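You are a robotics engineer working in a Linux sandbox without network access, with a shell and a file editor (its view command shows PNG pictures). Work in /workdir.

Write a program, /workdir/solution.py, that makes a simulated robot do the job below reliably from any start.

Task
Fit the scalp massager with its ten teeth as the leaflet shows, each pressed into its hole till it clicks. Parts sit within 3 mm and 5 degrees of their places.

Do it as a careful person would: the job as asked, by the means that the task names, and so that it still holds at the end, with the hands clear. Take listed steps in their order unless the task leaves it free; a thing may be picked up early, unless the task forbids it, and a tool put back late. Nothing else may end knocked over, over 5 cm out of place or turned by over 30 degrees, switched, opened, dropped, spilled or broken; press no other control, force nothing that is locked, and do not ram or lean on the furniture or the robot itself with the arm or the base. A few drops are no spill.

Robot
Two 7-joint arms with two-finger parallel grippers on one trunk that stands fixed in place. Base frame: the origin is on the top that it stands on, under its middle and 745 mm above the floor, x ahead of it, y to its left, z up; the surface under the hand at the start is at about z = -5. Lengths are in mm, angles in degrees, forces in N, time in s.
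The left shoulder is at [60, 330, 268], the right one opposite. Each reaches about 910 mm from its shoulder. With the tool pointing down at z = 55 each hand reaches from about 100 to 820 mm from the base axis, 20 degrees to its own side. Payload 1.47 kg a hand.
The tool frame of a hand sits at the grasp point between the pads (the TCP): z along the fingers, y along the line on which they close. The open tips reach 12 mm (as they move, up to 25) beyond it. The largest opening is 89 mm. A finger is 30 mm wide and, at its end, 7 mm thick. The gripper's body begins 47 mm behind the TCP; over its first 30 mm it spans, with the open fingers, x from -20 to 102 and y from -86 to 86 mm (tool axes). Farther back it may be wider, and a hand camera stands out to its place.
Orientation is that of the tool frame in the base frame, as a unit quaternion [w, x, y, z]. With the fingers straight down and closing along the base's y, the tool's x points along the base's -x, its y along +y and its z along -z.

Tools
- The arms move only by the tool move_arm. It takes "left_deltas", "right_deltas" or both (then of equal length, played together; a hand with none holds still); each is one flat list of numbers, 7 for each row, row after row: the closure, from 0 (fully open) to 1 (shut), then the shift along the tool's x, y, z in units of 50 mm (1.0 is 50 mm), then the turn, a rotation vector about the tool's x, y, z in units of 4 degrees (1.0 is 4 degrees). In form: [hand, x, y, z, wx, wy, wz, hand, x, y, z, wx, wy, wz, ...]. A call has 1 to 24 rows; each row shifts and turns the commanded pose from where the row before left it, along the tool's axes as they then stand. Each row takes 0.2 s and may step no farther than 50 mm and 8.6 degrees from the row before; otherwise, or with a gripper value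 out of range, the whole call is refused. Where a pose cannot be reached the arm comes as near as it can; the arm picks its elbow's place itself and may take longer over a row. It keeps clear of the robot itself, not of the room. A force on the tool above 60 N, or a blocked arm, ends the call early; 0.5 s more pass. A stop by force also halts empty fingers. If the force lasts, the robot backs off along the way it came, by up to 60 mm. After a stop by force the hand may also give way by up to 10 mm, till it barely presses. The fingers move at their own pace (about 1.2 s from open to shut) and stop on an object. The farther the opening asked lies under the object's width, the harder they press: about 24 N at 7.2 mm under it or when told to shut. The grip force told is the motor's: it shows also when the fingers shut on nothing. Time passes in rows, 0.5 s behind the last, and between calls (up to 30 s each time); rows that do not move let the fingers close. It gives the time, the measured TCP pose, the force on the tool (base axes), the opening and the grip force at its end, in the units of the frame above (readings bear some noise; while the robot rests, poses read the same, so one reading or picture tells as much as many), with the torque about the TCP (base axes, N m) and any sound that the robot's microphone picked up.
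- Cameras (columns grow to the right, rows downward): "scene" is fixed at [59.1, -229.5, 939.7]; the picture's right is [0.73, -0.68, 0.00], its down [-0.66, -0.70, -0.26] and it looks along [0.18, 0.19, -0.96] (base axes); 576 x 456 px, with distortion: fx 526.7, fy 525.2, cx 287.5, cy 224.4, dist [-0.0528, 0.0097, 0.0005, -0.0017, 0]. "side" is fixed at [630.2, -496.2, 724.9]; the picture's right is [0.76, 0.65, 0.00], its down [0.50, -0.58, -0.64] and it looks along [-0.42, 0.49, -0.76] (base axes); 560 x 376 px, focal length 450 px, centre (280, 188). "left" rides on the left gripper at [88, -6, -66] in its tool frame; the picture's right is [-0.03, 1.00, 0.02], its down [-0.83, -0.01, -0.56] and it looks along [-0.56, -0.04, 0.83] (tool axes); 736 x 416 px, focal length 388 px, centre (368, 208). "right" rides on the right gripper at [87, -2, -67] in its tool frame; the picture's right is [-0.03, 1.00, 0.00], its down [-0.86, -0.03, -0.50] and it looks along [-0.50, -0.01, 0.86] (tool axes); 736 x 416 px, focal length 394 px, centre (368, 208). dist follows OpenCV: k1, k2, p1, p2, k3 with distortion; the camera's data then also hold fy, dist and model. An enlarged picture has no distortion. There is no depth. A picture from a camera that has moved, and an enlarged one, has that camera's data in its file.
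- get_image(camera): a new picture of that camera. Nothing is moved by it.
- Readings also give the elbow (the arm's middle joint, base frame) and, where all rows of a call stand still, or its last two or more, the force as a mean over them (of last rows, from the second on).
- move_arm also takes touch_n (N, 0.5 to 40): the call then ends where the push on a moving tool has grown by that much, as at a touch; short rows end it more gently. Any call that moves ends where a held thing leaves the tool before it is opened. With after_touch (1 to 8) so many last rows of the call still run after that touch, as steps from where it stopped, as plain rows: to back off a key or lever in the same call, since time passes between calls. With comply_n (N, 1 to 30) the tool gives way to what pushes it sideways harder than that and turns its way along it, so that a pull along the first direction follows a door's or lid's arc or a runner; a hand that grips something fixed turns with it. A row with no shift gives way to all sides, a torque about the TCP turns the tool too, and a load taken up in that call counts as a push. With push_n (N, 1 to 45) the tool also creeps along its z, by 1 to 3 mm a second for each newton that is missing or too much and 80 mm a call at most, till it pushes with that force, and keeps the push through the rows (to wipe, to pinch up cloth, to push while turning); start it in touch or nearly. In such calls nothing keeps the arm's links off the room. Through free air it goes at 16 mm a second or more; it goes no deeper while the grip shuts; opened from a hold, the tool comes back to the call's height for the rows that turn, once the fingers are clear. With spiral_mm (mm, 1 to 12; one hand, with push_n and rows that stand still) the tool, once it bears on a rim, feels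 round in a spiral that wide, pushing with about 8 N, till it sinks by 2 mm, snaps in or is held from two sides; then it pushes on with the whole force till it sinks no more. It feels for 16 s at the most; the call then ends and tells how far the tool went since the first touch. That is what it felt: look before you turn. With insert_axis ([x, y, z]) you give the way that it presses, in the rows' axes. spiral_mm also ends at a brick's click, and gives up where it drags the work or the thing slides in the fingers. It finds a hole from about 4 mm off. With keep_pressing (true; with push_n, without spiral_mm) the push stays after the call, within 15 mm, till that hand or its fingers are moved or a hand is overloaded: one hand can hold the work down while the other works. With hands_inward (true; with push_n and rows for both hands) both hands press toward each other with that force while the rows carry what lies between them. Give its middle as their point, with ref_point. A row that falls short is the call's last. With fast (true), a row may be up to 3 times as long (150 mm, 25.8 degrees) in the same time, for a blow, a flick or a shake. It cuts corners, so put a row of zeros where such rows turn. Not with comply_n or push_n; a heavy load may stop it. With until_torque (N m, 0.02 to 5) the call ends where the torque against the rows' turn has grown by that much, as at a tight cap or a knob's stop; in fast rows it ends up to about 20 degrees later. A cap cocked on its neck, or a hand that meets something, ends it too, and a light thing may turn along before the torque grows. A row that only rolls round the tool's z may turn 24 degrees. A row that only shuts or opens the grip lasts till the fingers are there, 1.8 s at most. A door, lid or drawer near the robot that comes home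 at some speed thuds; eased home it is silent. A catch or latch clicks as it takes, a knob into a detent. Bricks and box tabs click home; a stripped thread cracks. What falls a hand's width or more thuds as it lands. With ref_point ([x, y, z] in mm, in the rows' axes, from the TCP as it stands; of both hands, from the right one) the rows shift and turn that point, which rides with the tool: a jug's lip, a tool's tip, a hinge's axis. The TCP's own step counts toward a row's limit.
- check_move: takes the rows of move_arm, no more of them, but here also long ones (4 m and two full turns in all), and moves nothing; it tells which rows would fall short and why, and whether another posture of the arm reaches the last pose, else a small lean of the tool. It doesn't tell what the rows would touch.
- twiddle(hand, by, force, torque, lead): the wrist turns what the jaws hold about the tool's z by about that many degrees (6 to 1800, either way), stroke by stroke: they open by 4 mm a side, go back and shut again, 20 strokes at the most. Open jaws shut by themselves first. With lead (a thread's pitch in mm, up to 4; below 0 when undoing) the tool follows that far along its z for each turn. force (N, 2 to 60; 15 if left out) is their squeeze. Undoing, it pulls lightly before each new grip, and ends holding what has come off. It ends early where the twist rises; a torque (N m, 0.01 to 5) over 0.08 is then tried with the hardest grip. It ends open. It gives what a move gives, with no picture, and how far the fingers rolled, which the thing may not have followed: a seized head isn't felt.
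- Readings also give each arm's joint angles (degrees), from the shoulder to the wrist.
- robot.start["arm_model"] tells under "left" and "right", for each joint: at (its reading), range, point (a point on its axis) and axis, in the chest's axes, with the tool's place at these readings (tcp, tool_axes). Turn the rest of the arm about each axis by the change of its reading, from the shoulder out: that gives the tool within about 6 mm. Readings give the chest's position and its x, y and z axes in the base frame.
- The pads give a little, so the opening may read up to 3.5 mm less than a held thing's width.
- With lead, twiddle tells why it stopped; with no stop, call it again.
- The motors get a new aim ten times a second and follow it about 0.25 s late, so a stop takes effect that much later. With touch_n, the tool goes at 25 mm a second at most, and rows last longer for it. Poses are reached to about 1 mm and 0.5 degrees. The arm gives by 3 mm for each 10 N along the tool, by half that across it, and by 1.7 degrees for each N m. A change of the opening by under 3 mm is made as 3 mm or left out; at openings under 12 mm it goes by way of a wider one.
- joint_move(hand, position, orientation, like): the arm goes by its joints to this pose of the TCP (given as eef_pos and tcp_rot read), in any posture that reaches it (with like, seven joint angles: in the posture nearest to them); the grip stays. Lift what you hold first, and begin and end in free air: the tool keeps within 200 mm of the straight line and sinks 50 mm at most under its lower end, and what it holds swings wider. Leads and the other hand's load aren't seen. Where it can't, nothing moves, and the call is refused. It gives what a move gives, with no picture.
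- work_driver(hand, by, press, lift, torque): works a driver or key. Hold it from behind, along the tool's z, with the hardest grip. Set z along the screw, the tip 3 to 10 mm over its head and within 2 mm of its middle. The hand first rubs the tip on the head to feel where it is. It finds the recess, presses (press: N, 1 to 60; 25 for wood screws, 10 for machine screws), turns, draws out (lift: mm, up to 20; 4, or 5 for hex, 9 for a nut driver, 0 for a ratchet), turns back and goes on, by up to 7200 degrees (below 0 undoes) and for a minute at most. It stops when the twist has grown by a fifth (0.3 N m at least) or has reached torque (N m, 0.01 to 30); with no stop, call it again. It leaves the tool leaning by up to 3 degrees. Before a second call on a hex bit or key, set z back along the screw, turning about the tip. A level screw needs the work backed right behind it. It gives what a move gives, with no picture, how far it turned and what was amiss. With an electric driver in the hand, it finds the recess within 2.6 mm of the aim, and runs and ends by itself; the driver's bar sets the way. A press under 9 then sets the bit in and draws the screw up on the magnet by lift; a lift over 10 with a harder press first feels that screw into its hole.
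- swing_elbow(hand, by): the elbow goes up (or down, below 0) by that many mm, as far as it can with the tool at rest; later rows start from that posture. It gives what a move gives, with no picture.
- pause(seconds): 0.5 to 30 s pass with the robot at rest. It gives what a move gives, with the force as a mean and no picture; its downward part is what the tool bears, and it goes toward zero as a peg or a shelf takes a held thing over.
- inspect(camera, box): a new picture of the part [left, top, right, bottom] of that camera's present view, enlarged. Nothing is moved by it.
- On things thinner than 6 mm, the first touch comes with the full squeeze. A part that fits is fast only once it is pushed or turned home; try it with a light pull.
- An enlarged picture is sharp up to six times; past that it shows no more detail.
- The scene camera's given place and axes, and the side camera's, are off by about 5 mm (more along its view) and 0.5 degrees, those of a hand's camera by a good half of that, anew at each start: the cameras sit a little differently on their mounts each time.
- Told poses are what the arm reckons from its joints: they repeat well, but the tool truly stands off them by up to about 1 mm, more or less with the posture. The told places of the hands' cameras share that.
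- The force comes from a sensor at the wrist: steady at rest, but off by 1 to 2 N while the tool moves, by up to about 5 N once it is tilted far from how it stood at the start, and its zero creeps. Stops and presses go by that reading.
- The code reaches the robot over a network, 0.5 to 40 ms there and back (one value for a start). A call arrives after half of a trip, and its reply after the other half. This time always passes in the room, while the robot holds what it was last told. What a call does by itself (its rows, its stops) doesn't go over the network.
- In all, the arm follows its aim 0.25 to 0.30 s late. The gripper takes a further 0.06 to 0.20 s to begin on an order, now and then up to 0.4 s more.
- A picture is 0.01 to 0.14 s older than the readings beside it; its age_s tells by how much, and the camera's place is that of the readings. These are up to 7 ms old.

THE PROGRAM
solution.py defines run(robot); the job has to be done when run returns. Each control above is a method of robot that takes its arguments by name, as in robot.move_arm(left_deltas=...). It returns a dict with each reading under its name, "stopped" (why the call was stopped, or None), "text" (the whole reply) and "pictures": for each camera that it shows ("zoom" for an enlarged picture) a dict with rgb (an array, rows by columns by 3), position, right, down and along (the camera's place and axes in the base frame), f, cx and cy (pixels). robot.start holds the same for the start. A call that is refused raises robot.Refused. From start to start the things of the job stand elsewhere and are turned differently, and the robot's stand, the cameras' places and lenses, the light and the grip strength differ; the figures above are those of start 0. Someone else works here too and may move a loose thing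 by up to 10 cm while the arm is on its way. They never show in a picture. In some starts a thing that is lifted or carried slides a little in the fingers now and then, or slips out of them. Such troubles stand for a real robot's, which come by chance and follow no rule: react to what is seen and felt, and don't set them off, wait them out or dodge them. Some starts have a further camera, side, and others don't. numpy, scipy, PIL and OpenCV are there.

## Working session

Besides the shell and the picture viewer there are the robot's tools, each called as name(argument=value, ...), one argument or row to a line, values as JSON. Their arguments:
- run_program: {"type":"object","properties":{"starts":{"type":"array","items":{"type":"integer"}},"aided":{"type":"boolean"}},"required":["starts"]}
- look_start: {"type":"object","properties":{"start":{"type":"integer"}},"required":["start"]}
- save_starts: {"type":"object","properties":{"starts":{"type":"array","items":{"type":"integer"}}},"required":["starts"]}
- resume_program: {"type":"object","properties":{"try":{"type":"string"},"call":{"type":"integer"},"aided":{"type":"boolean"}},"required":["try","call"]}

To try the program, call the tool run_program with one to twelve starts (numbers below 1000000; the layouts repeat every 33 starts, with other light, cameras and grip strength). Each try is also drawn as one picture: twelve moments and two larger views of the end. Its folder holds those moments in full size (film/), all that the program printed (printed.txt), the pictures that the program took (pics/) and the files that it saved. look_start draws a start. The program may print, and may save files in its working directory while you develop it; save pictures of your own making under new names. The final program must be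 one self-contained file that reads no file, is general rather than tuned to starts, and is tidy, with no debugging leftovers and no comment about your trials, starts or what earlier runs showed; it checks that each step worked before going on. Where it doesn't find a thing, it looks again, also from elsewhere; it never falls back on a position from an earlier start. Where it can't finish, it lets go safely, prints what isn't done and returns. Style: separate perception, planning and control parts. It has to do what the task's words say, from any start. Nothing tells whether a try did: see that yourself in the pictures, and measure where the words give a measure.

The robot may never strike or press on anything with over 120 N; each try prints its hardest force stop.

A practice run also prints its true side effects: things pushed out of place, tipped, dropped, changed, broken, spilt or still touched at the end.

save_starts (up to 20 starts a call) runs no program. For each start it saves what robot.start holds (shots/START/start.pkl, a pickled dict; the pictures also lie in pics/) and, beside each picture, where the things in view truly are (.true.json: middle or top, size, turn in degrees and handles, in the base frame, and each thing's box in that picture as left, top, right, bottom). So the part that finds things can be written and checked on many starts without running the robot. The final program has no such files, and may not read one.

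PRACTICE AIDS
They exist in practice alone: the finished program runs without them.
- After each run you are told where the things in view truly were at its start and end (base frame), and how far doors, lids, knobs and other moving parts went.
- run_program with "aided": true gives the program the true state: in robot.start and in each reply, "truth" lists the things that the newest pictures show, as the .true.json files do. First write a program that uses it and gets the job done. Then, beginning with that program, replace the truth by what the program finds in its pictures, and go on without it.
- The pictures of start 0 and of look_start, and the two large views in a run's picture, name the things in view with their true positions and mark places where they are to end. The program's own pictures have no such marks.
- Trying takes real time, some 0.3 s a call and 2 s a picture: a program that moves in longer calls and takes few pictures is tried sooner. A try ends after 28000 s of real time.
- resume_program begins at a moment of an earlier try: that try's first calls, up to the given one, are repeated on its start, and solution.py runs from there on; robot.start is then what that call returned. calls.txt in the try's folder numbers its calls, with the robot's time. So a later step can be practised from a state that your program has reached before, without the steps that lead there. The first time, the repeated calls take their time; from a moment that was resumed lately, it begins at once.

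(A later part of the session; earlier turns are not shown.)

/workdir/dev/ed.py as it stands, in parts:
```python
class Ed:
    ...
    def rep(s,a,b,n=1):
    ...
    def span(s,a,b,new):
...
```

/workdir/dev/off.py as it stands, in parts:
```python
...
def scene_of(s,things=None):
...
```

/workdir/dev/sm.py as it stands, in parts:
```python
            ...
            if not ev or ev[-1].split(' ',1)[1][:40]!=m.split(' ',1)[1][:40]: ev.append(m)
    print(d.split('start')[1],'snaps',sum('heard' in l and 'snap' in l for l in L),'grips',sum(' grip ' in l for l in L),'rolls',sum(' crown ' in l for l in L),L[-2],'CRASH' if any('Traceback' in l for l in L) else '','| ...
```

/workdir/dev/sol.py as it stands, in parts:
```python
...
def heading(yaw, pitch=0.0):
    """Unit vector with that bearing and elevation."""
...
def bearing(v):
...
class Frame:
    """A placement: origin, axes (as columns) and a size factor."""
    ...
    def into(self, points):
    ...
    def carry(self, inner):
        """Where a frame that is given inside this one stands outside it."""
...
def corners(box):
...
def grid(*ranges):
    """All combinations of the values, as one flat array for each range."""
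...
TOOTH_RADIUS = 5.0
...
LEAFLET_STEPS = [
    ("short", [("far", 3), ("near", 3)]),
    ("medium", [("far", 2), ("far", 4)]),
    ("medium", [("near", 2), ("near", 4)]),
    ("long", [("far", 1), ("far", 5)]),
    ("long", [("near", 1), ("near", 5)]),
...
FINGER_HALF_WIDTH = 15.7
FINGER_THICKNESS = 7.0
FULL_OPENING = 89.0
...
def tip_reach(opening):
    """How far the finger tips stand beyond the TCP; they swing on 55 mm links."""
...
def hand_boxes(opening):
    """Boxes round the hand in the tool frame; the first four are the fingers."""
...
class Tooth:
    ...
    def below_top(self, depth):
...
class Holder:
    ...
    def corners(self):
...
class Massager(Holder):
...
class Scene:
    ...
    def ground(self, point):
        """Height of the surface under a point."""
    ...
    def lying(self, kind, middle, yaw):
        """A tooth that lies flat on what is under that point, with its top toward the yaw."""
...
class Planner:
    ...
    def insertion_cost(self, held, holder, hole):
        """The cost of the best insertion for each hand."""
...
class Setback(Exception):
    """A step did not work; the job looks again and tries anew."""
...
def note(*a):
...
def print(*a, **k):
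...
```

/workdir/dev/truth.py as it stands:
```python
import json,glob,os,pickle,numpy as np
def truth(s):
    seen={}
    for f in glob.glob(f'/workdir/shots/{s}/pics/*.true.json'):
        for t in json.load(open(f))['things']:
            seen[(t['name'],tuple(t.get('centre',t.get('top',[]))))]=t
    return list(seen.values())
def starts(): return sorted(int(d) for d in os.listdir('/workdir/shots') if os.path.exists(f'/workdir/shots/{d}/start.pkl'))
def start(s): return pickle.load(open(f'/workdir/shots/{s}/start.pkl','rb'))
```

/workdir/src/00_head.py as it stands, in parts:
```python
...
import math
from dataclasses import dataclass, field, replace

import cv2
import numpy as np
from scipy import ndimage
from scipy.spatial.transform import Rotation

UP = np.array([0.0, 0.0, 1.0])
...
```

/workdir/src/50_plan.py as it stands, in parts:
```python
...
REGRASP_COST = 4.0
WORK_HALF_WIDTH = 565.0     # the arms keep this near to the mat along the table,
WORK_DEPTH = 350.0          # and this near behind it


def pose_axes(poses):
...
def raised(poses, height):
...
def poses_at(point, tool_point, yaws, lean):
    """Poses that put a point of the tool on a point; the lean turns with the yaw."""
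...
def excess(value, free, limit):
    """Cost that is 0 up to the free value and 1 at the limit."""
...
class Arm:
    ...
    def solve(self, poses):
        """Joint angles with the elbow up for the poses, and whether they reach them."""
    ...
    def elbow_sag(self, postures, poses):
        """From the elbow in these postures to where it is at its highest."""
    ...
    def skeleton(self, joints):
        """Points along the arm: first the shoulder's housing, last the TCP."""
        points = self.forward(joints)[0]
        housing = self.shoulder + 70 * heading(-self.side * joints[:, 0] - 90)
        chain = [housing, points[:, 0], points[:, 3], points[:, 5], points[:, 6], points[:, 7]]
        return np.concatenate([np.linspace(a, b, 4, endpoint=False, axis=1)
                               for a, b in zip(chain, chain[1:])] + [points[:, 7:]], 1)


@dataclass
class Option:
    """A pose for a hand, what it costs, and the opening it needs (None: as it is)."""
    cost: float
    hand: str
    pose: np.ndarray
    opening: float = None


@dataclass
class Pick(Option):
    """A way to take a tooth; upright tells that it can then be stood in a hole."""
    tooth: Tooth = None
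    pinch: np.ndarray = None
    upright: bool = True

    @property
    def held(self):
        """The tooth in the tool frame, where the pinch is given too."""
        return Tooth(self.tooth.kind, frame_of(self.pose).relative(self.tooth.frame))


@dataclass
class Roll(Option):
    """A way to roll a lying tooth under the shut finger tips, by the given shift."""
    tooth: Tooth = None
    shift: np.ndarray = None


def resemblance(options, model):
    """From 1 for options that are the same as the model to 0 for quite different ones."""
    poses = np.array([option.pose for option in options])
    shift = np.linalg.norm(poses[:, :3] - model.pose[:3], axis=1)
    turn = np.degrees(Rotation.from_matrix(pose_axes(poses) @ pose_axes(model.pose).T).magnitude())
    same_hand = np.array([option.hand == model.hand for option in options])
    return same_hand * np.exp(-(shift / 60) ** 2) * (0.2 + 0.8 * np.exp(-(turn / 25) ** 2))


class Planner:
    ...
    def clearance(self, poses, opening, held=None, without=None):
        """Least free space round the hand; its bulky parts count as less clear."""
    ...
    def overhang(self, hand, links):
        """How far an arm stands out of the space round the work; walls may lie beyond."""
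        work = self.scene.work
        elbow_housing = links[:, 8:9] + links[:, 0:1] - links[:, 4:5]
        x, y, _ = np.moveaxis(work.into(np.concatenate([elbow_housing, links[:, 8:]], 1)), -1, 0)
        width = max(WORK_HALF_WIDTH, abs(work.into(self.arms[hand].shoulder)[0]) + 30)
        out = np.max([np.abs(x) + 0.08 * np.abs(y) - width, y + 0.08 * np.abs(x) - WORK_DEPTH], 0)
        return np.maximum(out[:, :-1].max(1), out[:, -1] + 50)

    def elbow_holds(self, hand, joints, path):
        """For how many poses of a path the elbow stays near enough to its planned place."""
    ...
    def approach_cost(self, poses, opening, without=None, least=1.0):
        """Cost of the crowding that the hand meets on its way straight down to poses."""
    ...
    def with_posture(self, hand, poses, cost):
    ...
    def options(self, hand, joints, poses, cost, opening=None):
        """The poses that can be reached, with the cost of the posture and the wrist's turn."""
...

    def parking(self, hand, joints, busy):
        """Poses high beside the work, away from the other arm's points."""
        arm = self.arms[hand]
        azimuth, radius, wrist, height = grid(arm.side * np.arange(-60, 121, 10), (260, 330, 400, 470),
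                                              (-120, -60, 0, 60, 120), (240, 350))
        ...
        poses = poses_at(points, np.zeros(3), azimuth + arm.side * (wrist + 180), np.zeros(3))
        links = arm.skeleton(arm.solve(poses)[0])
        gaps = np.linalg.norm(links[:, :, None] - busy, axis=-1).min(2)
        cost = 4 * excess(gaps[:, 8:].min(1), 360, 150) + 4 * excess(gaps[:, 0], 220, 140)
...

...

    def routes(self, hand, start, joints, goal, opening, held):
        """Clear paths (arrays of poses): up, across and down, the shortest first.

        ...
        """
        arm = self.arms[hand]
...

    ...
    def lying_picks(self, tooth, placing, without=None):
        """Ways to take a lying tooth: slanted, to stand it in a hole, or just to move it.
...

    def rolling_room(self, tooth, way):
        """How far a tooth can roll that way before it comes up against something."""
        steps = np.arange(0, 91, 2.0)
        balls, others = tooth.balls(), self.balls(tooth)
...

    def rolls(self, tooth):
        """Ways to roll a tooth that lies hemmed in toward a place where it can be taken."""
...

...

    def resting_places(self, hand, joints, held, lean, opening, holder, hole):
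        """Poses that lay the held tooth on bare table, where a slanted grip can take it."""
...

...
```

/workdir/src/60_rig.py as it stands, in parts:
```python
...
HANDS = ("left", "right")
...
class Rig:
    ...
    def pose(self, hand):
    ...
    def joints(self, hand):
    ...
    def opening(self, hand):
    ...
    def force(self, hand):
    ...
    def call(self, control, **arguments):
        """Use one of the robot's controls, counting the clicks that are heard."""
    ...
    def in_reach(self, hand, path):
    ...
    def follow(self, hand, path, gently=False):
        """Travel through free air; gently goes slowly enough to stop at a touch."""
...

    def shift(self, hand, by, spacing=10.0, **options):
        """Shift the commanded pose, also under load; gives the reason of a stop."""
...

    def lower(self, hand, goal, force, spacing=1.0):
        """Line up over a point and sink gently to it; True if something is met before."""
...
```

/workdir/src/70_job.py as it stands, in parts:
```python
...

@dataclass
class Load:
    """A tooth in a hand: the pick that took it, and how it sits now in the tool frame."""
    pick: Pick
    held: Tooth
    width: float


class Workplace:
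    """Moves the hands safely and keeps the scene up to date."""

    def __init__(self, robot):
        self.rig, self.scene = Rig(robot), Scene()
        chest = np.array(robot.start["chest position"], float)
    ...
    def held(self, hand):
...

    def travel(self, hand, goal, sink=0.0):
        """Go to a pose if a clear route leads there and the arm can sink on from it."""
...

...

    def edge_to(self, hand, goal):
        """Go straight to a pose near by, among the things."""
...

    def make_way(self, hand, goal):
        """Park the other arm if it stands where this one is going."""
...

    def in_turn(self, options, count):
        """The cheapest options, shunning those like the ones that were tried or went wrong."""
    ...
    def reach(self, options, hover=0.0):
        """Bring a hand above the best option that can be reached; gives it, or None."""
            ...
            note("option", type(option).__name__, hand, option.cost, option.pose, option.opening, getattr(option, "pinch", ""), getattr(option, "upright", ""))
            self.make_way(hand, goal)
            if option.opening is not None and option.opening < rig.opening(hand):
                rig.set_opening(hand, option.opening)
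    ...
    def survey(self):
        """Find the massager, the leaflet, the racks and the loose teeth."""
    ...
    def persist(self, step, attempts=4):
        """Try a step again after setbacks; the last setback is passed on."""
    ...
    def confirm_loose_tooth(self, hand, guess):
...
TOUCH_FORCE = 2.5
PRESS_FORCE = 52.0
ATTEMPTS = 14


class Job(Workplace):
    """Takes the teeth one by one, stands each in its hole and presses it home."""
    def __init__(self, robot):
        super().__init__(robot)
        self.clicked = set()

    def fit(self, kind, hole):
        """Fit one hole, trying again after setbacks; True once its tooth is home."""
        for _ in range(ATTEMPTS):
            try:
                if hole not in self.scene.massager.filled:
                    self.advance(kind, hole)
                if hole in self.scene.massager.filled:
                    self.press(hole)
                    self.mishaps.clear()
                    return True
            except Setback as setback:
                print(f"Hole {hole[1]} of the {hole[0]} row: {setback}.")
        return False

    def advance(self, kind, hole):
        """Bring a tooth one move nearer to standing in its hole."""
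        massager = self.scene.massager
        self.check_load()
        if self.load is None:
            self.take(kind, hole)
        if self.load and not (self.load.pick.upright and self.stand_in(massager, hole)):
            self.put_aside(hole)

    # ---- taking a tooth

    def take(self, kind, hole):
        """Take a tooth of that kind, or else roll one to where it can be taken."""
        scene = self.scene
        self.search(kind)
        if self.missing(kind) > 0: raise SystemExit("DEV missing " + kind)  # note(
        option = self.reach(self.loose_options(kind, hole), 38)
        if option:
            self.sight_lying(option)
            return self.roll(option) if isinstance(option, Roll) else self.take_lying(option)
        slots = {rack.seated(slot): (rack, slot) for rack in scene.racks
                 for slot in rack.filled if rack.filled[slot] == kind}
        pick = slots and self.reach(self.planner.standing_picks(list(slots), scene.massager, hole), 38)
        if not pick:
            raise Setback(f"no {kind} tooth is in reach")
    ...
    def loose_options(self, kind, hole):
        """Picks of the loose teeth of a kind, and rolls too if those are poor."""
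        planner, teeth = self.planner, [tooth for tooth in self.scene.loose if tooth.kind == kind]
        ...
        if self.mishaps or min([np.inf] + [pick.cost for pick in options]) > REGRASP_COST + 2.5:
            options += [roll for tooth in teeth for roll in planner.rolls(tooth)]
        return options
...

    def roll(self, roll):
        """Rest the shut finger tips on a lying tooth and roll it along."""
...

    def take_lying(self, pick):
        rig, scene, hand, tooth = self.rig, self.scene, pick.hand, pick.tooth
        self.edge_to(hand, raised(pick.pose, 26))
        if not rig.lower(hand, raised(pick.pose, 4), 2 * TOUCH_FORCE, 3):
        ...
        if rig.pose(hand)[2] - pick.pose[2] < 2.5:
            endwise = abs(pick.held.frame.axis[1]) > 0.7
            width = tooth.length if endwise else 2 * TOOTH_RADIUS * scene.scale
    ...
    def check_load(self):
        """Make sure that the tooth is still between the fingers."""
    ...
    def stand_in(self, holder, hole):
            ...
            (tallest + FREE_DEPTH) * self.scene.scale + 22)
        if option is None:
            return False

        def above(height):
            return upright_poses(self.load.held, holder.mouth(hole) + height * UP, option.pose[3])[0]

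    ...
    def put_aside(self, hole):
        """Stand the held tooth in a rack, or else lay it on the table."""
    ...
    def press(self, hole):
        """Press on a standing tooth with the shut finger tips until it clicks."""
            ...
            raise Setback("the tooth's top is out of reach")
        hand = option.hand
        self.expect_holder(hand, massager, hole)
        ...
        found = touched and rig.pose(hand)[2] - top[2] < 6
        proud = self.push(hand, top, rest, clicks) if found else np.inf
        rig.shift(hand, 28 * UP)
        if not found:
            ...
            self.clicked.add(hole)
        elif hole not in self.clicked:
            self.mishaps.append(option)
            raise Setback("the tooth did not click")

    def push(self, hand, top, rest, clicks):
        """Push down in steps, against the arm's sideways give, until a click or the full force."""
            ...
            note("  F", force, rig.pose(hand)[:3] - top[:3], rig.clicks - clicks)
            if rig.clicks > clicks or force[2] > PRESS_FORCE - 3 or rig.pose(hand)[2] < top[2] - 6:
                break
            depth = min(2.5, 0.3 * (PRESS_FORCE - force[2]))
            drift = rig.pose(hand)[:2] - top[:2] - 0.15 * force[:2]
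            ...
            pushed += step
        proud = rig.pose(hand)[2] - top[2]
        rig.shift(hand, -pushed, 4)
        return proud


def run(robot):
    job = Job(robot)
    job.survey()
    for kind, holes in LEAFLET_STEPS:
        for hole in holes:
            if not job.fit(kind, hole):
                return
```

View /workdir/dev/m.png

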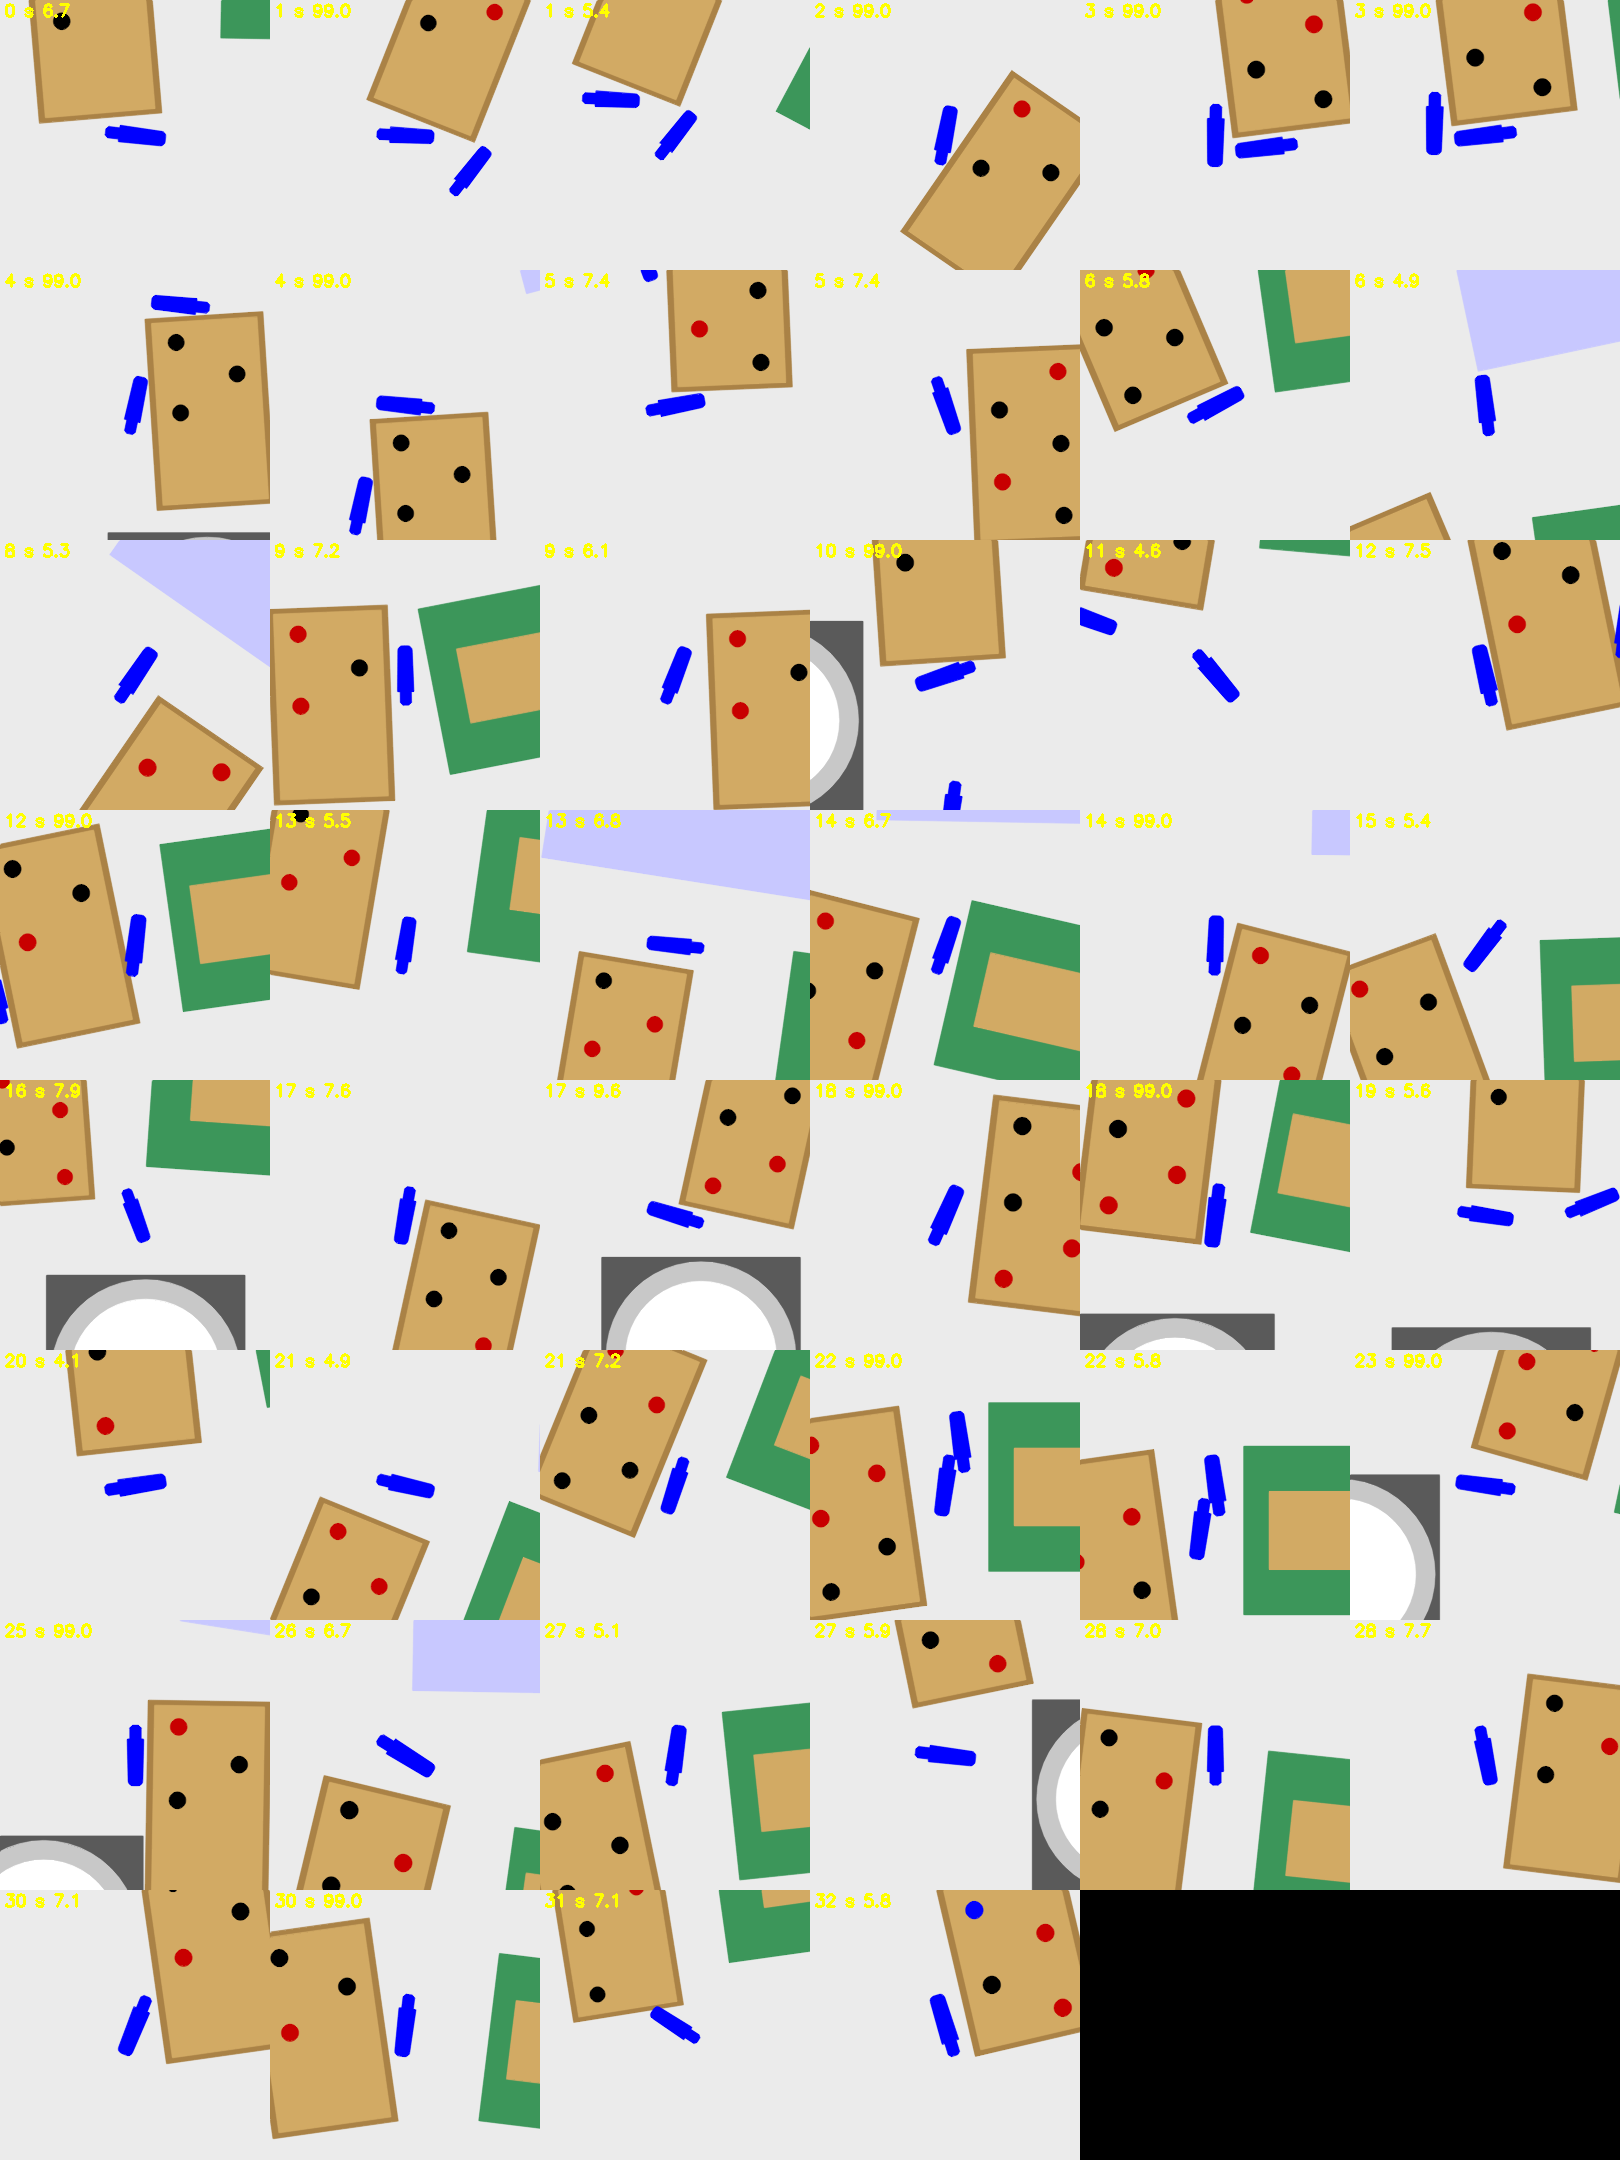

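```bash
cd /workdir; cat dev/ed.py; cat > /tmp/e.py <<'E'
import sys; sys.path.insert(0,'/workdir/dev')
from ed import Ed
with Ed('00_head.py') as e:
    e.rep("from scipy.spatial.transform","from scipy.spatial.distance import cdist\nfrom scipy.spatial.transform")
with Ed('50_plan.py') as e:
    e.rep('''WORK_HALF_WIDTH = 565.0     # the arms keep this near to the mat along the table,
WORK_DEPTH = 350.0          # and this near behind it
''','''CAMERA_PLACE = np.array([88.0, 0.0, -70.0])
ROOM_LEFT, ROOM_RIGHT, ROOM_BEHIND = 800.0, 565.0, 350.0    # the arms keep this near to the mat
''')
    e.rep('''                               for a, b in zip(chain, chain[1:])] + [points[:, 7:]], 1)
''','''                               for a, b in zip(chain, chain[1:])] + [points[:, 7:]], 1)

    def balls(self, joints, opening):
        """The arm as spheres (x, y, z, radius) in each posture; the last four are the hand."""
        links = self.skeleton(joints)
        camera = links[:, -1:] + (self.forward(joints)[2] @ CAMERA_PLACE)[:, None]
        centres = np.concatenate([links[:, :18], elbow_housing(links), links[:, 18:], camera], 1)
        radii = [55] * 4 + [65] * 12 + [50, 55, 60] + [45 + opening / 2] * 2 + [15 + opening / 2, 40]
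        return np.dstack([centres, np.tile(radii, (len(joints), 1))])


def elbow_housing(links):
    return links[:, 8:9] + links[:, 0:1] - links[:, 4:5]


def ball_gaps(balls, others):
    """Free space from each sphere to the nearest one of the others."""
    flat, others = balls.reshape(-1, 4), others.reshape(-1, 4)
    gaps = (cdist(flat[:, :3], others[:, :3]) - others[:, 3]).min(1) - flat[:, 3]
    return gaps.reshape(balls.shape[:-1])


def hands_gap(arm, other):
    """Least free space between either arm's hand and the other arm (spheres)."""
    return min(ball_gaps(arm[:, -4:], other).min(), ball_gaps(other[:, -4:], arm).min())


def intrusion(arm, sweep):
    """Cost of an arm's postures for standing near where the other arm moves (spheres)."""
    gaps = ball_gaps(arm, sweep)
    return 4 * (excess(gaps[:, 7:].min(1), 230, 20) + excess(gaps[:, 0], 100, 20))
''')
    e.rep('''        elbow_housing = links[:, 8:9] + links[:, 0:1] - links[:, 4:5]
        x, y, _ = np.moveaxis(work.into(np.concatenate([elbow_housing, links[:, 8:]], 1)), -1, 0)
        width = max(WORK_HALF_WIDTH, abs(work.into(self.arms[hand].shoulder)[0]) + 30)
        out = np.max([np.abs(x) + 0.08 * np.abs(y) - width, y + 0.08 * np.abs(x) - WORK_DEPTH], 0)
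''','''        x, y, _ = np.moveaxis(work.into(np.concatenate([elbow_housing(links), links[:, 8:]], 1)), -1, 0)
        right = max(ROOM_RIGHT, work.into(self.arms[hand].shoulder)[0] + 30)
        out = np.max([-x - ROOM_LEFT, x + 0.08 * np.abs(y) - right, y + 0.08 * np.abs(x) - ROOM_BEHIND], 0)
''')
    e.rep('''    def parking(self, hand, joints, busy):
        """Poses high beside the work, away from the other arm's points."""''','''    def parking(self, hand, joints, sweep):
        """Poses high beside the work, away from where the other arm moves."""''')
    e.span('''        links = arm.skeleton(arm.solve(poses)[0])
        gaps''','''    def routes(''','''        cost = intrusion(arm.balls(arm.solve(poses)[0], FULL_OPENING), sweep)
        cost[self.clearance(poses, FULL_OPENING) < 15] = np.inf
        return self.options(hand, joints, poses, cost)

''')
    e.span('''@dataclass
class Roll''','''def resemblance''','''@dataclass
class Nudge(Option):
    """A way to shift a lying tooth with the shut finger tips.

    They touch down at the pose, rise by the lift and then make the stroke.
    """
    tooth: Tooth = None
    lift: float = 0.0
    stroke: np.ndarray = None
    follows: float = 1.0    # the share of the stroke that the tooth travels


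''')
    e.span('''    def rolling_room(''','''        steps = np.arange(0, 91''','''    def leeway(self, tooth, way):
        """How far a lying tooth can go that way before it comes up against something."""
''')
    e.span('''    def rolls(self''','''    def resting_places''','''    def prospect(self, tooth, way, distances):
        """(cost, distance) of the best place that way for taking a lying tooth."""
        places = [(np.inf, 0.0)]
        for distance in np.unique(np.minimum(distances, self.leeway(tooth, way))):
            if distance >= distances[0] / 2:
                there = Tooth(tooth.kind, Frame(distance * way).carry(tooth.frame))
                picks = self.lying_picks(there, lambda _: dict.fromkeys(self.arms, 2.5), tooth)
                places += [(pick.cost + distance / 25, distance) for pick in picks]
                places += [(4 * REGRASP_COST - distance / 25, distance)]
        return min(places)

    def nudges(self, tooth):
        """Ways to roll or shove a tooth that lies hemmed in toward where it can be taken."""
        along, nudges = bearing(tooth.frame.axis), []
        for way in heading(along + np.array([-90, 90])):
            nudges += self.rolls(tooth, way, *self.prospect(tooth, way, (8, 16, 30, 50, 80)))
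        for ahead, veer in itertools.product((along, along + 180), (0, -20, 20)):
            way = heading(ahead + veer)
            cost, distance = self.prospect(tooth, way, (20, 40, 65))
            nudges += self.shoves(tooth, ahead, distance * way, cost + abs(veer) / 40)
        return nudges

    def rolls(self, tooth, way, prospect, distance):
        """Strokes with the finger tips' long edge across the tooth, which rolls half as far."""
        turn, skew, lean, length = grid((0, 180), (0, -25, 25), np.arange(-40, 41, 10),
                                        np.unique(np.minimum((4, 6, 8, 11, 15, 20), distance)))
        trailing = length / np.cos(np.radians(skew)) + 2.5
        edge = np.c_[np.where(turn == 0, 1, -1) * (FINGER_HALF_WIDTH - trailing),
                     -FINGER_THICKNESS * np.sign(lean), np.full(len(lean), tip_reach(0))]
        crown = tooth.below_top(0.4 * tooth.length) + TOOTH_RADIUS * self.scene.scale * UP
        poses = poses_at(crown, edge, bearing(way) + turn + skew, np.outer(lean, [1, 0, 0]))
        cost = prospect + 0.5 + (min(distance, 20) - length) / 6 + np.abs(lean) / 60 + np.abs(skew) / 40
        return self.strokes(Nudge(0, None, None, 0, tooth, lift=-1.2, follows=0.5),
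                            poses, np.outer(2 * length, way), cost)

    def shoves(self, tooth, ahead, stroke, prospect):
        """Strokes with a side of the finger tips against the tooth's rear end."""
        turn, offset, forward, sideways = grid((0, 90, 180, 270), (0, -0.6, 0.6), (0, 15, 30),
                                               (0, -15, 15, -30, 30))
        front, left = heading(-turn), heading(90 - turn)
        edge = (front + offset[:, None] * left) * [-FINGER_HALF_WIDTH, FINGER_THICKNESS, 0] + tip_reach(0) * UP
        behind = tooth.middle - (tooth.length / 2 + 3 + forward[:, None] / 6) * heading(ahead)
        behind[:, 2] = self.scene.ground(tooth.middle)
        poses = poses_at(behind, edge, ahead + turn, forward[:, None] * left + sideways[:, None] * front)
        tips = np.vstack([corners(box) for box in hand_boxes(0)[:2]])
        rise = behind[:, 2] - poses[:, 2] - (pose_axes(poses)[:, 2] @ tips.T).min(1)
        cost = prospect + 1 + np.abs(offset) + (forward + np.abs(sideways)) / 50
        return self.strokes(Nudge(0, None, None, 0, tooth, lift=1.2), raised(poses, rise),
                            np.tile(stroke, (len(poses), 1)), np.where(rise < 2.5, cost, np.inf))

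    def strokes(self, model, poses, strokes, cost):
        """Those of the nudges that are clear of things and in reach."""
        starts = raised(poses, 3.0 * (model.lift > 0))
        ends = starts + np.c_[strokes, np.zeros_like(strokes)]
        cost = cost + self.approach_cost(starts, 0, model.tooth, 1.2)
        for stage in np.linspace(ends, starts, 5)[:-1]:
            cost[self.clearance(stage, 0, without=model.tooth) < 1.5] = np.inf
        nudges = []
        for hand in self.arms:
            totals = np.max([self.with_posture(hand, stage, cost) for stage in (raised(starts, 40), starts, ends)], 0)
            nudges += [replace(model, cost=totals[i], hand=hand, pose=poses[i], stroke=strokes[i])
                       for i in np.flatnonzero(np.isfinite(totals))]
        return nudges

''')
with Ed('60_rig.py') as e:
    e.rep('''    def shift(self, hand''','''    def take_posture(self, hand, joints):
        """Change the arm's posture a little, with the tool where it is."""
        self.reading = self.call("joint_move", hand=hand, like=[float(v) for v in joints],
                                 position=[float(v) for v in self.reading[hand + "_eef_pos"]],
                                 orientation=[float(v) for v in self.reading[hand + "_tcp_rot"]])

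    def shift(self, hand''')
with Ed('70_job.py') as e:
    e.span('''    def travel(self''','''    def edge_to''','''    def body(self, hand):
        """An arm as it stands, as spheres."""
        return self.arms[hand].balls(self.rig.joints(hand)[None], self.rig.opening(hand))

    def travel(self, hand, goal, sink=0.0, right_of_way=True):
        """Go to a pose if a clear route leads there and the arm can sink on from it."""
        rig, arm, other = self.rig, self.arms[hand], HANDS[hand == "left"]
        routes = self.planner.routes(hand, rig.pose(hand), rig.joints(hand), goal,
                                     rig.opening(hand), self.held(hand))
        for path in itertools.islice(routes, 5):
            whole = np.vstack([path, raised(path[-1], -sink)])
            sweep = arm.balls(arm.solve(whole[::-3])[0], rig.opening(hand))
            if right_of_way:
                self.make_way(other, sweep)
            least = min(15, hands_gap(self.body(hand), self.body(other)) - 5)
            if hands_gap(sweep, self.body(other)) <= least: note("  arms", hand, hands_gap(sweep, self.body(other)))
            if hands_gap(sweep, self.body(other)) > least and rig.in_reach(hand, whole):
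                self.go_along(hand, path)
                return True
        return False

    def make_way(self, hand, sweep):
        """Park an arm if it stands where the other one is going."""
        arm, nuisance = self.arms[hand], intrusion(self.body(hand), sweep)[0]
        places = self.planner.parking(hand, self.rig.joints(hand), sweep) if nuisance > 1.6 else []
        for place in self.in_turn(places, 6):
            there = arm.balls(arm.solve(place.pose[None])[0], self.rig.opening(hand))
            if intrusion(there, sweep)[0] < nuisance - 0.6: note("park", hand, nuisance, intrusion(there, sweep), place.pose[:4])
            if intrusion(there, sweep)[0] < nuisance - 0.6 and self.travel(hand, place.pose, right_of_way=False):
                return

    def go_along(self, hand, path):
        """Follow a route, stopping to raise the elbow wherever it would stray too far."""
        rig = self.rig
        while len(path) > 1:
            count = self.planner.elbow_holds(hand, rig.joints(hand), path)
            if count < min(len(path), 15):
                self.raise_elbow(hand, path[:15])
                count = max(self.planner.elbow_holds(hand, rig.joints(hand), path), 8)
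            rig.follow(hand, path[:count])
            path = path[count - 1:]

    def raise_elbow(self, hand, path):
        """Swing the elbow up; in free air, set it exactly if the path ahead needs that."""
        rig, arm = self.rig, self.arms[hand]
        sag = arm.elbow_sag(rig.joints(hand)[None], path[:1])[0]
        if sag[2] > 6:
            rig.raise_elbow(hand, sag[2])
            note("elbow", hand, sag, arm.elbow_sag(rig.joints(hand)[None], path[:1])[0], rig.pose(hand)[:3] - path[0, :3])
        sag = np.linalg.norm(arm.elbow_sag(rig.joints(hand)[None], path[:1]))
        if (10 < sag < 90 and self.planner.elbow_holds(hand, rig.joints(hand), path) < len(path)
                and self.planner.clearance(path[:1], rig.opening(hand), self.held(hand))[0] > 20):
            rig.take_posture(hand, arm.solve(path[:1])[0][0])
            note("posture", hand, sag, arm.elbow_sag(rig.joints(hand)[None], path[:1])[0], rig.pose(hand)[:3] - path[0, :3], rig.reading["time"])

''')
    e.span('''    def make_way(self, hand, goal)''','''    def in_turn''','')
    e.rep('''            self.make_way(hand, goal)
''','')
    e.rep('''or else roll one to''','''or else nudge one to''')
    e.rep('''self.roll(option) if isinstance(option, Roll)''','''self.nudge(option) if isinstance(option, Nudge)''')
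    e.rep('''and rolls too if''','''and nudges too if''')
    e.rep('''[roll for tooth in teeth for roll in planner.rolls(tooth)]''','''[nudge for tooth in teeth for nudge in planner.nudges(tooth)]''')
    e.span('''    def roll(self''','''    def take_lying''','''    def touch_down(self, hand, pose):
        """Sink onto what should be met at a pose; gives how far above it the hand stopped."""
        self.edge_to(hand, raised(pose, 24))
        if not self.rig.lower(hand, raised(pose, 4), 2 * TOUCH_FORCE, 3):
            self.rig.lower(hand, raised(pose, -3.5), TOUCH_FORCE, 0.6)
        note("touch", self.rig.pose(hand)[2] - pose[2], self.rig.force(hand))
        return self.rig.pose(hand)[2] - pose[2]

    def nudge(self, nudge):
        """Roll or shove a lying tooth along with the shut finger tips."""
        rig, hand, tooth = self.rig, nudge.hand, nudge.tooth
        if abs(self.touch_down(hand, nudge.pose)) < 3:
            rig.shift(hand, nudge.lift * UP)
            rig.shift(hand, nudge.stroke, 3, touch_n=8)
            note("nudged", nudge.lift, (rig.pose(hand) - nudge.pose)[:3], nudge.stroke, rig.force(hand))
        else:
            self.mishaps.append(nudge)
        middle = tooth.middle + nudge.follows * (rig.pose(hand) - nudge.pose)[:3]
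        rig.shift(hand, 40 * UP)
        self.confirm_loose_tooth(hand, self.scene.lying(tooth.kind, middle, bearing(tooth.frame.axis)))

''')
    e.span('''        self.edge_to(hand, raised(pick.pose, 26))''','''            endwise =''','''        if self.touch_down(hand, pick.pose) < 2.5:
''')
E
python3 /tmp/e.py && sh dev/build.sh; cat dev/t5.py; cat dev/build.sh; nproc
```

```text
class Ed:
    def __init__(s,p): s.p='/workdir/src/'+p; s.s=open(s.p).read()
    def rep(s,a,b,n=1):
        assert a in s.s,a
        s.s=s.s.replace(a,b,n); return s
    def span(s,a,b,new):
        i=s.s.index(a); j=s.s.index(b,i) if b else len(s.s); s.s=s.s[:i]+new+s.s[j:]; return s
    def __enter__(s): return s
    def __exit__(s,t,*a):
        if t is None: open(s.p,'w').write(s.s)
from off import *
def d(p): return '%s %.1f %s w%d t%.0f'%(p.hand[0],p.cost,('UP' if p.upright else 'mv') if isinstance(p,Pick) else 'roll%.0f'%np.linalg.norm(p.shift),p.opening,np.linalg.norm(p.pose[4:]))
for s in map(int,sys.argv[1:]):
    sc,P,st=scene_of(s)
    for i,t0 in enumerate(list(sc.loose)):
      out=[];t=time.time()
      for flip in (0,180):
        tooth=sc.loose[i]=sc.lying('short',t0.middle,bearing(t0.frame.axis)+flip)
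        picks=sorted(P.lying_picks(tooth,lambda h:P.insertion_cost(h,sc.massager,('far',3))),key=lambda p:p.cost)
        o=d(picks[0]) if picks else 'none'
        if not picks or picks[0].cost>6.5:
            r=sorted(P.rolls(tooth),key=lambda p:p.cost); o+=' / '+(d(r[0]) if r else 'NOROLL')
        out.append(o)
      gap=min((box_distance(f.into(t0.balls()[:,:3]),b)*f.scale-t0.balls()[:,3]).min() for f,b in sc.blocks())
      if '/' in str(out): print(s,t0.middle[:2],'r %.0f'%np.linalg.norm(t0.middle[:2]-[60,330]),'gap %.0f'%gap,out,'%.0fs'%(time.time()-t))
cd /workdir; cat src/[0-9]*.py dev/tail.py > dev/sol.py; cp dev/sol.py solution.py
2
```

```bash
cd /workdir/dev; cat > t5.py <<'E'
from off import *
def d(p): return '%s%.1f %s'%(p.hand[0],p.cost,(('UP' if p.upright else 'mv')+'%d'%p.opening) if isinstance(p,Pick) else ('roll' if p.lift<0 else 'shove')+'%.0f'%np.linalg.norm(p.stroke*p.follows))
def seq(sc,P,i):
    o=[]
    for k in range(6):
        tooth=sc.loose[i]
        ops=P.lying_picks(tooth,lambda h:P.insertion_cost(h,sc.massager,('far',3)))
        if min([99]+[p.cost for p in ops])>6.5: ops+=P.nudges(tooth)
        if not ops: o.append('STUCK'); break
        p=min(ops,key=lambda p:p.cost); o.append(d(p))
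        if isinstance(p,Pick): break
        sc.loose[i]=sc.lying(tooth.kind,tooth.middle+p.stroke*p.follows,bearing(tooth.frame.axis))
    return o
if __name__=='__main__':
  for s in map(int,sys.argv[1:]):
    sc,P,st=scene_of(s)
    for i,t0 in enumerate(list(sc.loose)):
      out=[];t=time.time()
      for flip in (0,180):
        sc.loose[i]=sc.lying('short',t0.middle,bearing(t0.frame.axis)+flip)
        out.append(' > '.join(seq(sc,P,i)))
      sc.loose[i]=t0
      if '>' in str(out) or 'STUCK' in str(out): print(s,t0.middle[:2],out,'%.0fs'%(time.time()-t),flush=True)
E
export OMP_NUM_THREADS=1 OPENBLAS_NUM_THREADS=1; (timeout 560 python3 t5.py $(seq 0 15) > /tmp/a.txt 2>&1 &  timeout 560 python3 t5.py $(seq 16 32) > /tmp/b.txt 2>&1; wait); cat /tmp/a.txt /tmp/b.txt
```

```text
1 [228. 201.] ['r8.8 roll8 > l6.8 mv17', 'r8.5 roll11 > r5.6 mv24'] 32s
2 [370. 325.] ['l8.2 roll8 > l6.4 mv17', 'l8.8 roll6 > l7.5 mv17'] 23s
3 [192. 135.] ['r8.4 roll16 > r5.1 mv24', 'r8.8 roll6 > r6.2 mv50'] 19s
3 [184. 101.] ['l8.3 roll6 > l6.5 roll8 > r5.1 mv24', 'r8.3 roll6 > r6.4 roll8 > r5.1 mv24'] 22s
4 [211. 378.] ['l12.0 roll4 > l10.8 roll8 > l9.4 roll15 > l6.8 mv24', 'l11.6 roll6 > l10.6 roll11 > l8.4 roll15 > l5.9 mv24'] 55s
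4 [278. 348.] ['l8.5 roll4 > l6.4 roll8 > l2.2 UP24', 'l10.5 roll4 > l8.8 roll6 > l7.1 mv48'] 39s
5 [297. 169.] ['l7.1 roll8 > l5.8 mv24', 'l2.7 UP17'] 9s
10 [ 90. 209.] ['l11.2 roll6 > l9.3 roll8 > l7.0 mv24', 'l12.6 roll4 > l11.8 roll8 > l8.5 mv17'] 33s
12 [237.  55.] ['l11.1 shove65 > l5.7 mv24', 'l10.7 shove65 > r5.3 mv24'] 7s
13 [346. 318.] ['l6.7 roll8 > l5.1 mv24', 'l6.6 roll8 > l4.9 mv24'] 13s
14 [405. 327.] ['l8.7 roll8 > l5.8 mv49', 'l9.0 roll6 > l5.9 mv49'] 14s
17 [154. 347.] ['l9.6 mv24', 'l14.1 roll4 > r20.2 shove18 > STUCK'] 18s
18 [241. 413.] ['l9.3 roll15 > l7.0 mv51', 'l9.6 roll20 > l6.9 mv51'] 50s
18 [192. 303.] ['l13.0 roll6 > l10.7 roll12 > r8.0 mv51', 'l12.6 roll6 > l10.5 roll10 > r8.4 mv51'] 23s
22 [281. 337.] ['STUCK', 'STUCK'] 5s
23 [119. 233.] ['l11.5 roll20 > l7.7 mv17', 'l10.9 roll15 > l8.2 mv24'] 21s
25 [180. 269.] ['l10.8 roll6 > r7.7 mv49', 'l10.8 roll6 > r7.7 mv49'] 17s
26 [337. 305.] ['l6.2 roll8 > l2.5 UP24', 'l1.9 UP24'] 11s
28 [232. 405.] ['l7.2 roll8 > l5.8 mv24', 'l6.8 roll8 > l5.4 mv24'] 18s
30 [283. 416.] ['l7.1 mv17', 'l8.0 roll16 > l5.4 mv24'] 19s
30 [333. 307.] ['l9.1 roll8 > l6.1 mv50', 'l9.0 roll11 > l6.1 mv50'] 13s
```

```bash
cd /workdir; cat > /tmp/e.py <<'E'
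import sys; sys.path.insert(0,'/workdir/dev')
from ed import Ed
with Ed('70_job.py') as e:
    e.rep('''PRESS_FORCE = 52.0
ATTEMPTS = 14
''','''PRESS_FORCE = 52.0
CHECK_FORCE = 18.0
MOVES_PER_TOOTH = 24
SETBACKS_PER_TOOTH = 10
''')
    e.span('''        self.clicked = set()
''','''    def advance''','''        self.clicked = set()
        self.pressed = []

    def work(self):
        """Follow the leaflet; a tooth that cannot be fitted ends the work, to keep the order."""
        self.survey()
        for kind, holes in LEAFLET_STEPS:
            for hole in holes:
                self.fit(kind, hole)

    def fit(self, kind, hole):
        """Fit one hole, trying again after setbacks."""
        setbacks = 0
        for _ in range(MOVES_PER_TOOTH):
            try:
                if hole not in self.scene.massager.filled:
                    self.advance(kind, hole)
                if hole in self.scene.massager.filled:
                    self.press(hole)
                    self.mishaps.clear()
                    return
            except Setback as setback:
                print(f"At {hole_name(hole)}: {setback}.")
                setbacks += 1
                if setbacks == SETBACKS_PER_TOOTH:
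                    break
        raise Setback(f"{hole_name(hole)} could not be fitted")

    def finish(self):
        """Put down what is still held, take the hands away and tell what is left undone."""
        for step in (self.let_go, *(partial(self.withdraw, hand) for hand in HANDS)):
            try:
                self.persist(step, 2)
            except Setback as setback:
                print(f"While clearing up: {setback}.")
        undone = [f"{kind} tooth in {hole_name(hole)}" for kind, holes in LEAFLET_STEPS
                  for hole in holes if hole not in self.clicked]
        print("Not done: " + "; ".join(undone) if undone else "All ten teeth have clicked home.")

    def let_go(self):
        self.check_load()
        if self.load:
            self.put_aside(next(hole for hole in Massager.holes if hole not in self.scene.massager.filled))

    def withdraw(self, hand):
        """Take a hand up and away from the work."""
        pose = self.rig.pose(hand)
        if self.scene.leaflet and pose[2] < 180:
            work = np.array([[*self.scene.massager.frame.origin, 50]])
            if not self.travel(hand, raised(pose, 200 - pose[2])):
                self.reach(self.planner.parking(hand, self.rig.joints(hand), work))

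''')
    e.span('''        if option is None:
            raise Setback("the tooth's top is out of reach")''','''        hand = option.hand''','''        if option is None:
            if hole in self.clicked:
                return
            raise Setback("the tooth's top is out of reach")
''')
    e.rep('''        proud = self.push(hand, top, rest, clicks) if found else np.inf
''','''        if found:
            self.push(hand, top, rest, clicks, CHECK_FORCE if hole in self.clicked else PRESS_FORCE)
            self.pressed.append(hole)
''')
    e.rep('''        elif hole not in self.clicked:
''','''        elif hole not in self.clicked and self.pressed.count(hole) < 3:
''')
    e.rep('''def push(self, hand, top, rest, clicks):''','''def push(self, hand, top, rest, clicks, full):''')
    e.rep('''force[2] > PRESS_FORCE - 3''','''force[2] > full - 3''')
    e.rep('''0.3 * (PRESS_FORCE - force[2])''','''0.3 * (full - force[2])''')
    e.span('''        proud = rig.pose(hand)[2] - top[2]''',None,'''        rig.shift(hand, -pushed, 4)


def run(robot):
    job = Job(robot)
    try:
        job.work()
    except Setback as setback:
        print(f"Giving up: {setback}.")
    finally:
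        job.finish()
''')
    e.rep('''class Job(Workplace):''','''def hole_name(hole):
    return f"hole {hole[1]} of the {hole[0]} row"


class Job(Workplace):''')
with Ed('00_head.py') as e:
    e.rep("field, replace\n","field, replace\nfrom functools import partial\n")
E
python3 /tmp/e.py && sh dev/build.sh && python3 -c "
import sys; sys.path.insert(0,'dev'); import sol"; sed -i "s/Hole (\\\\d) of the/At hole (\\\\d) of the/; s/' crown '/' nudged '/" dev/sm.py; grep -n "At hole" dev/sm.py | cut -c1-100
```

```text
6:            m=re.sub(r'At hole (\d) of the (\w)\w+ row: (the )?',r'\2\1 ',l.replace('!! ',''))[:in
```

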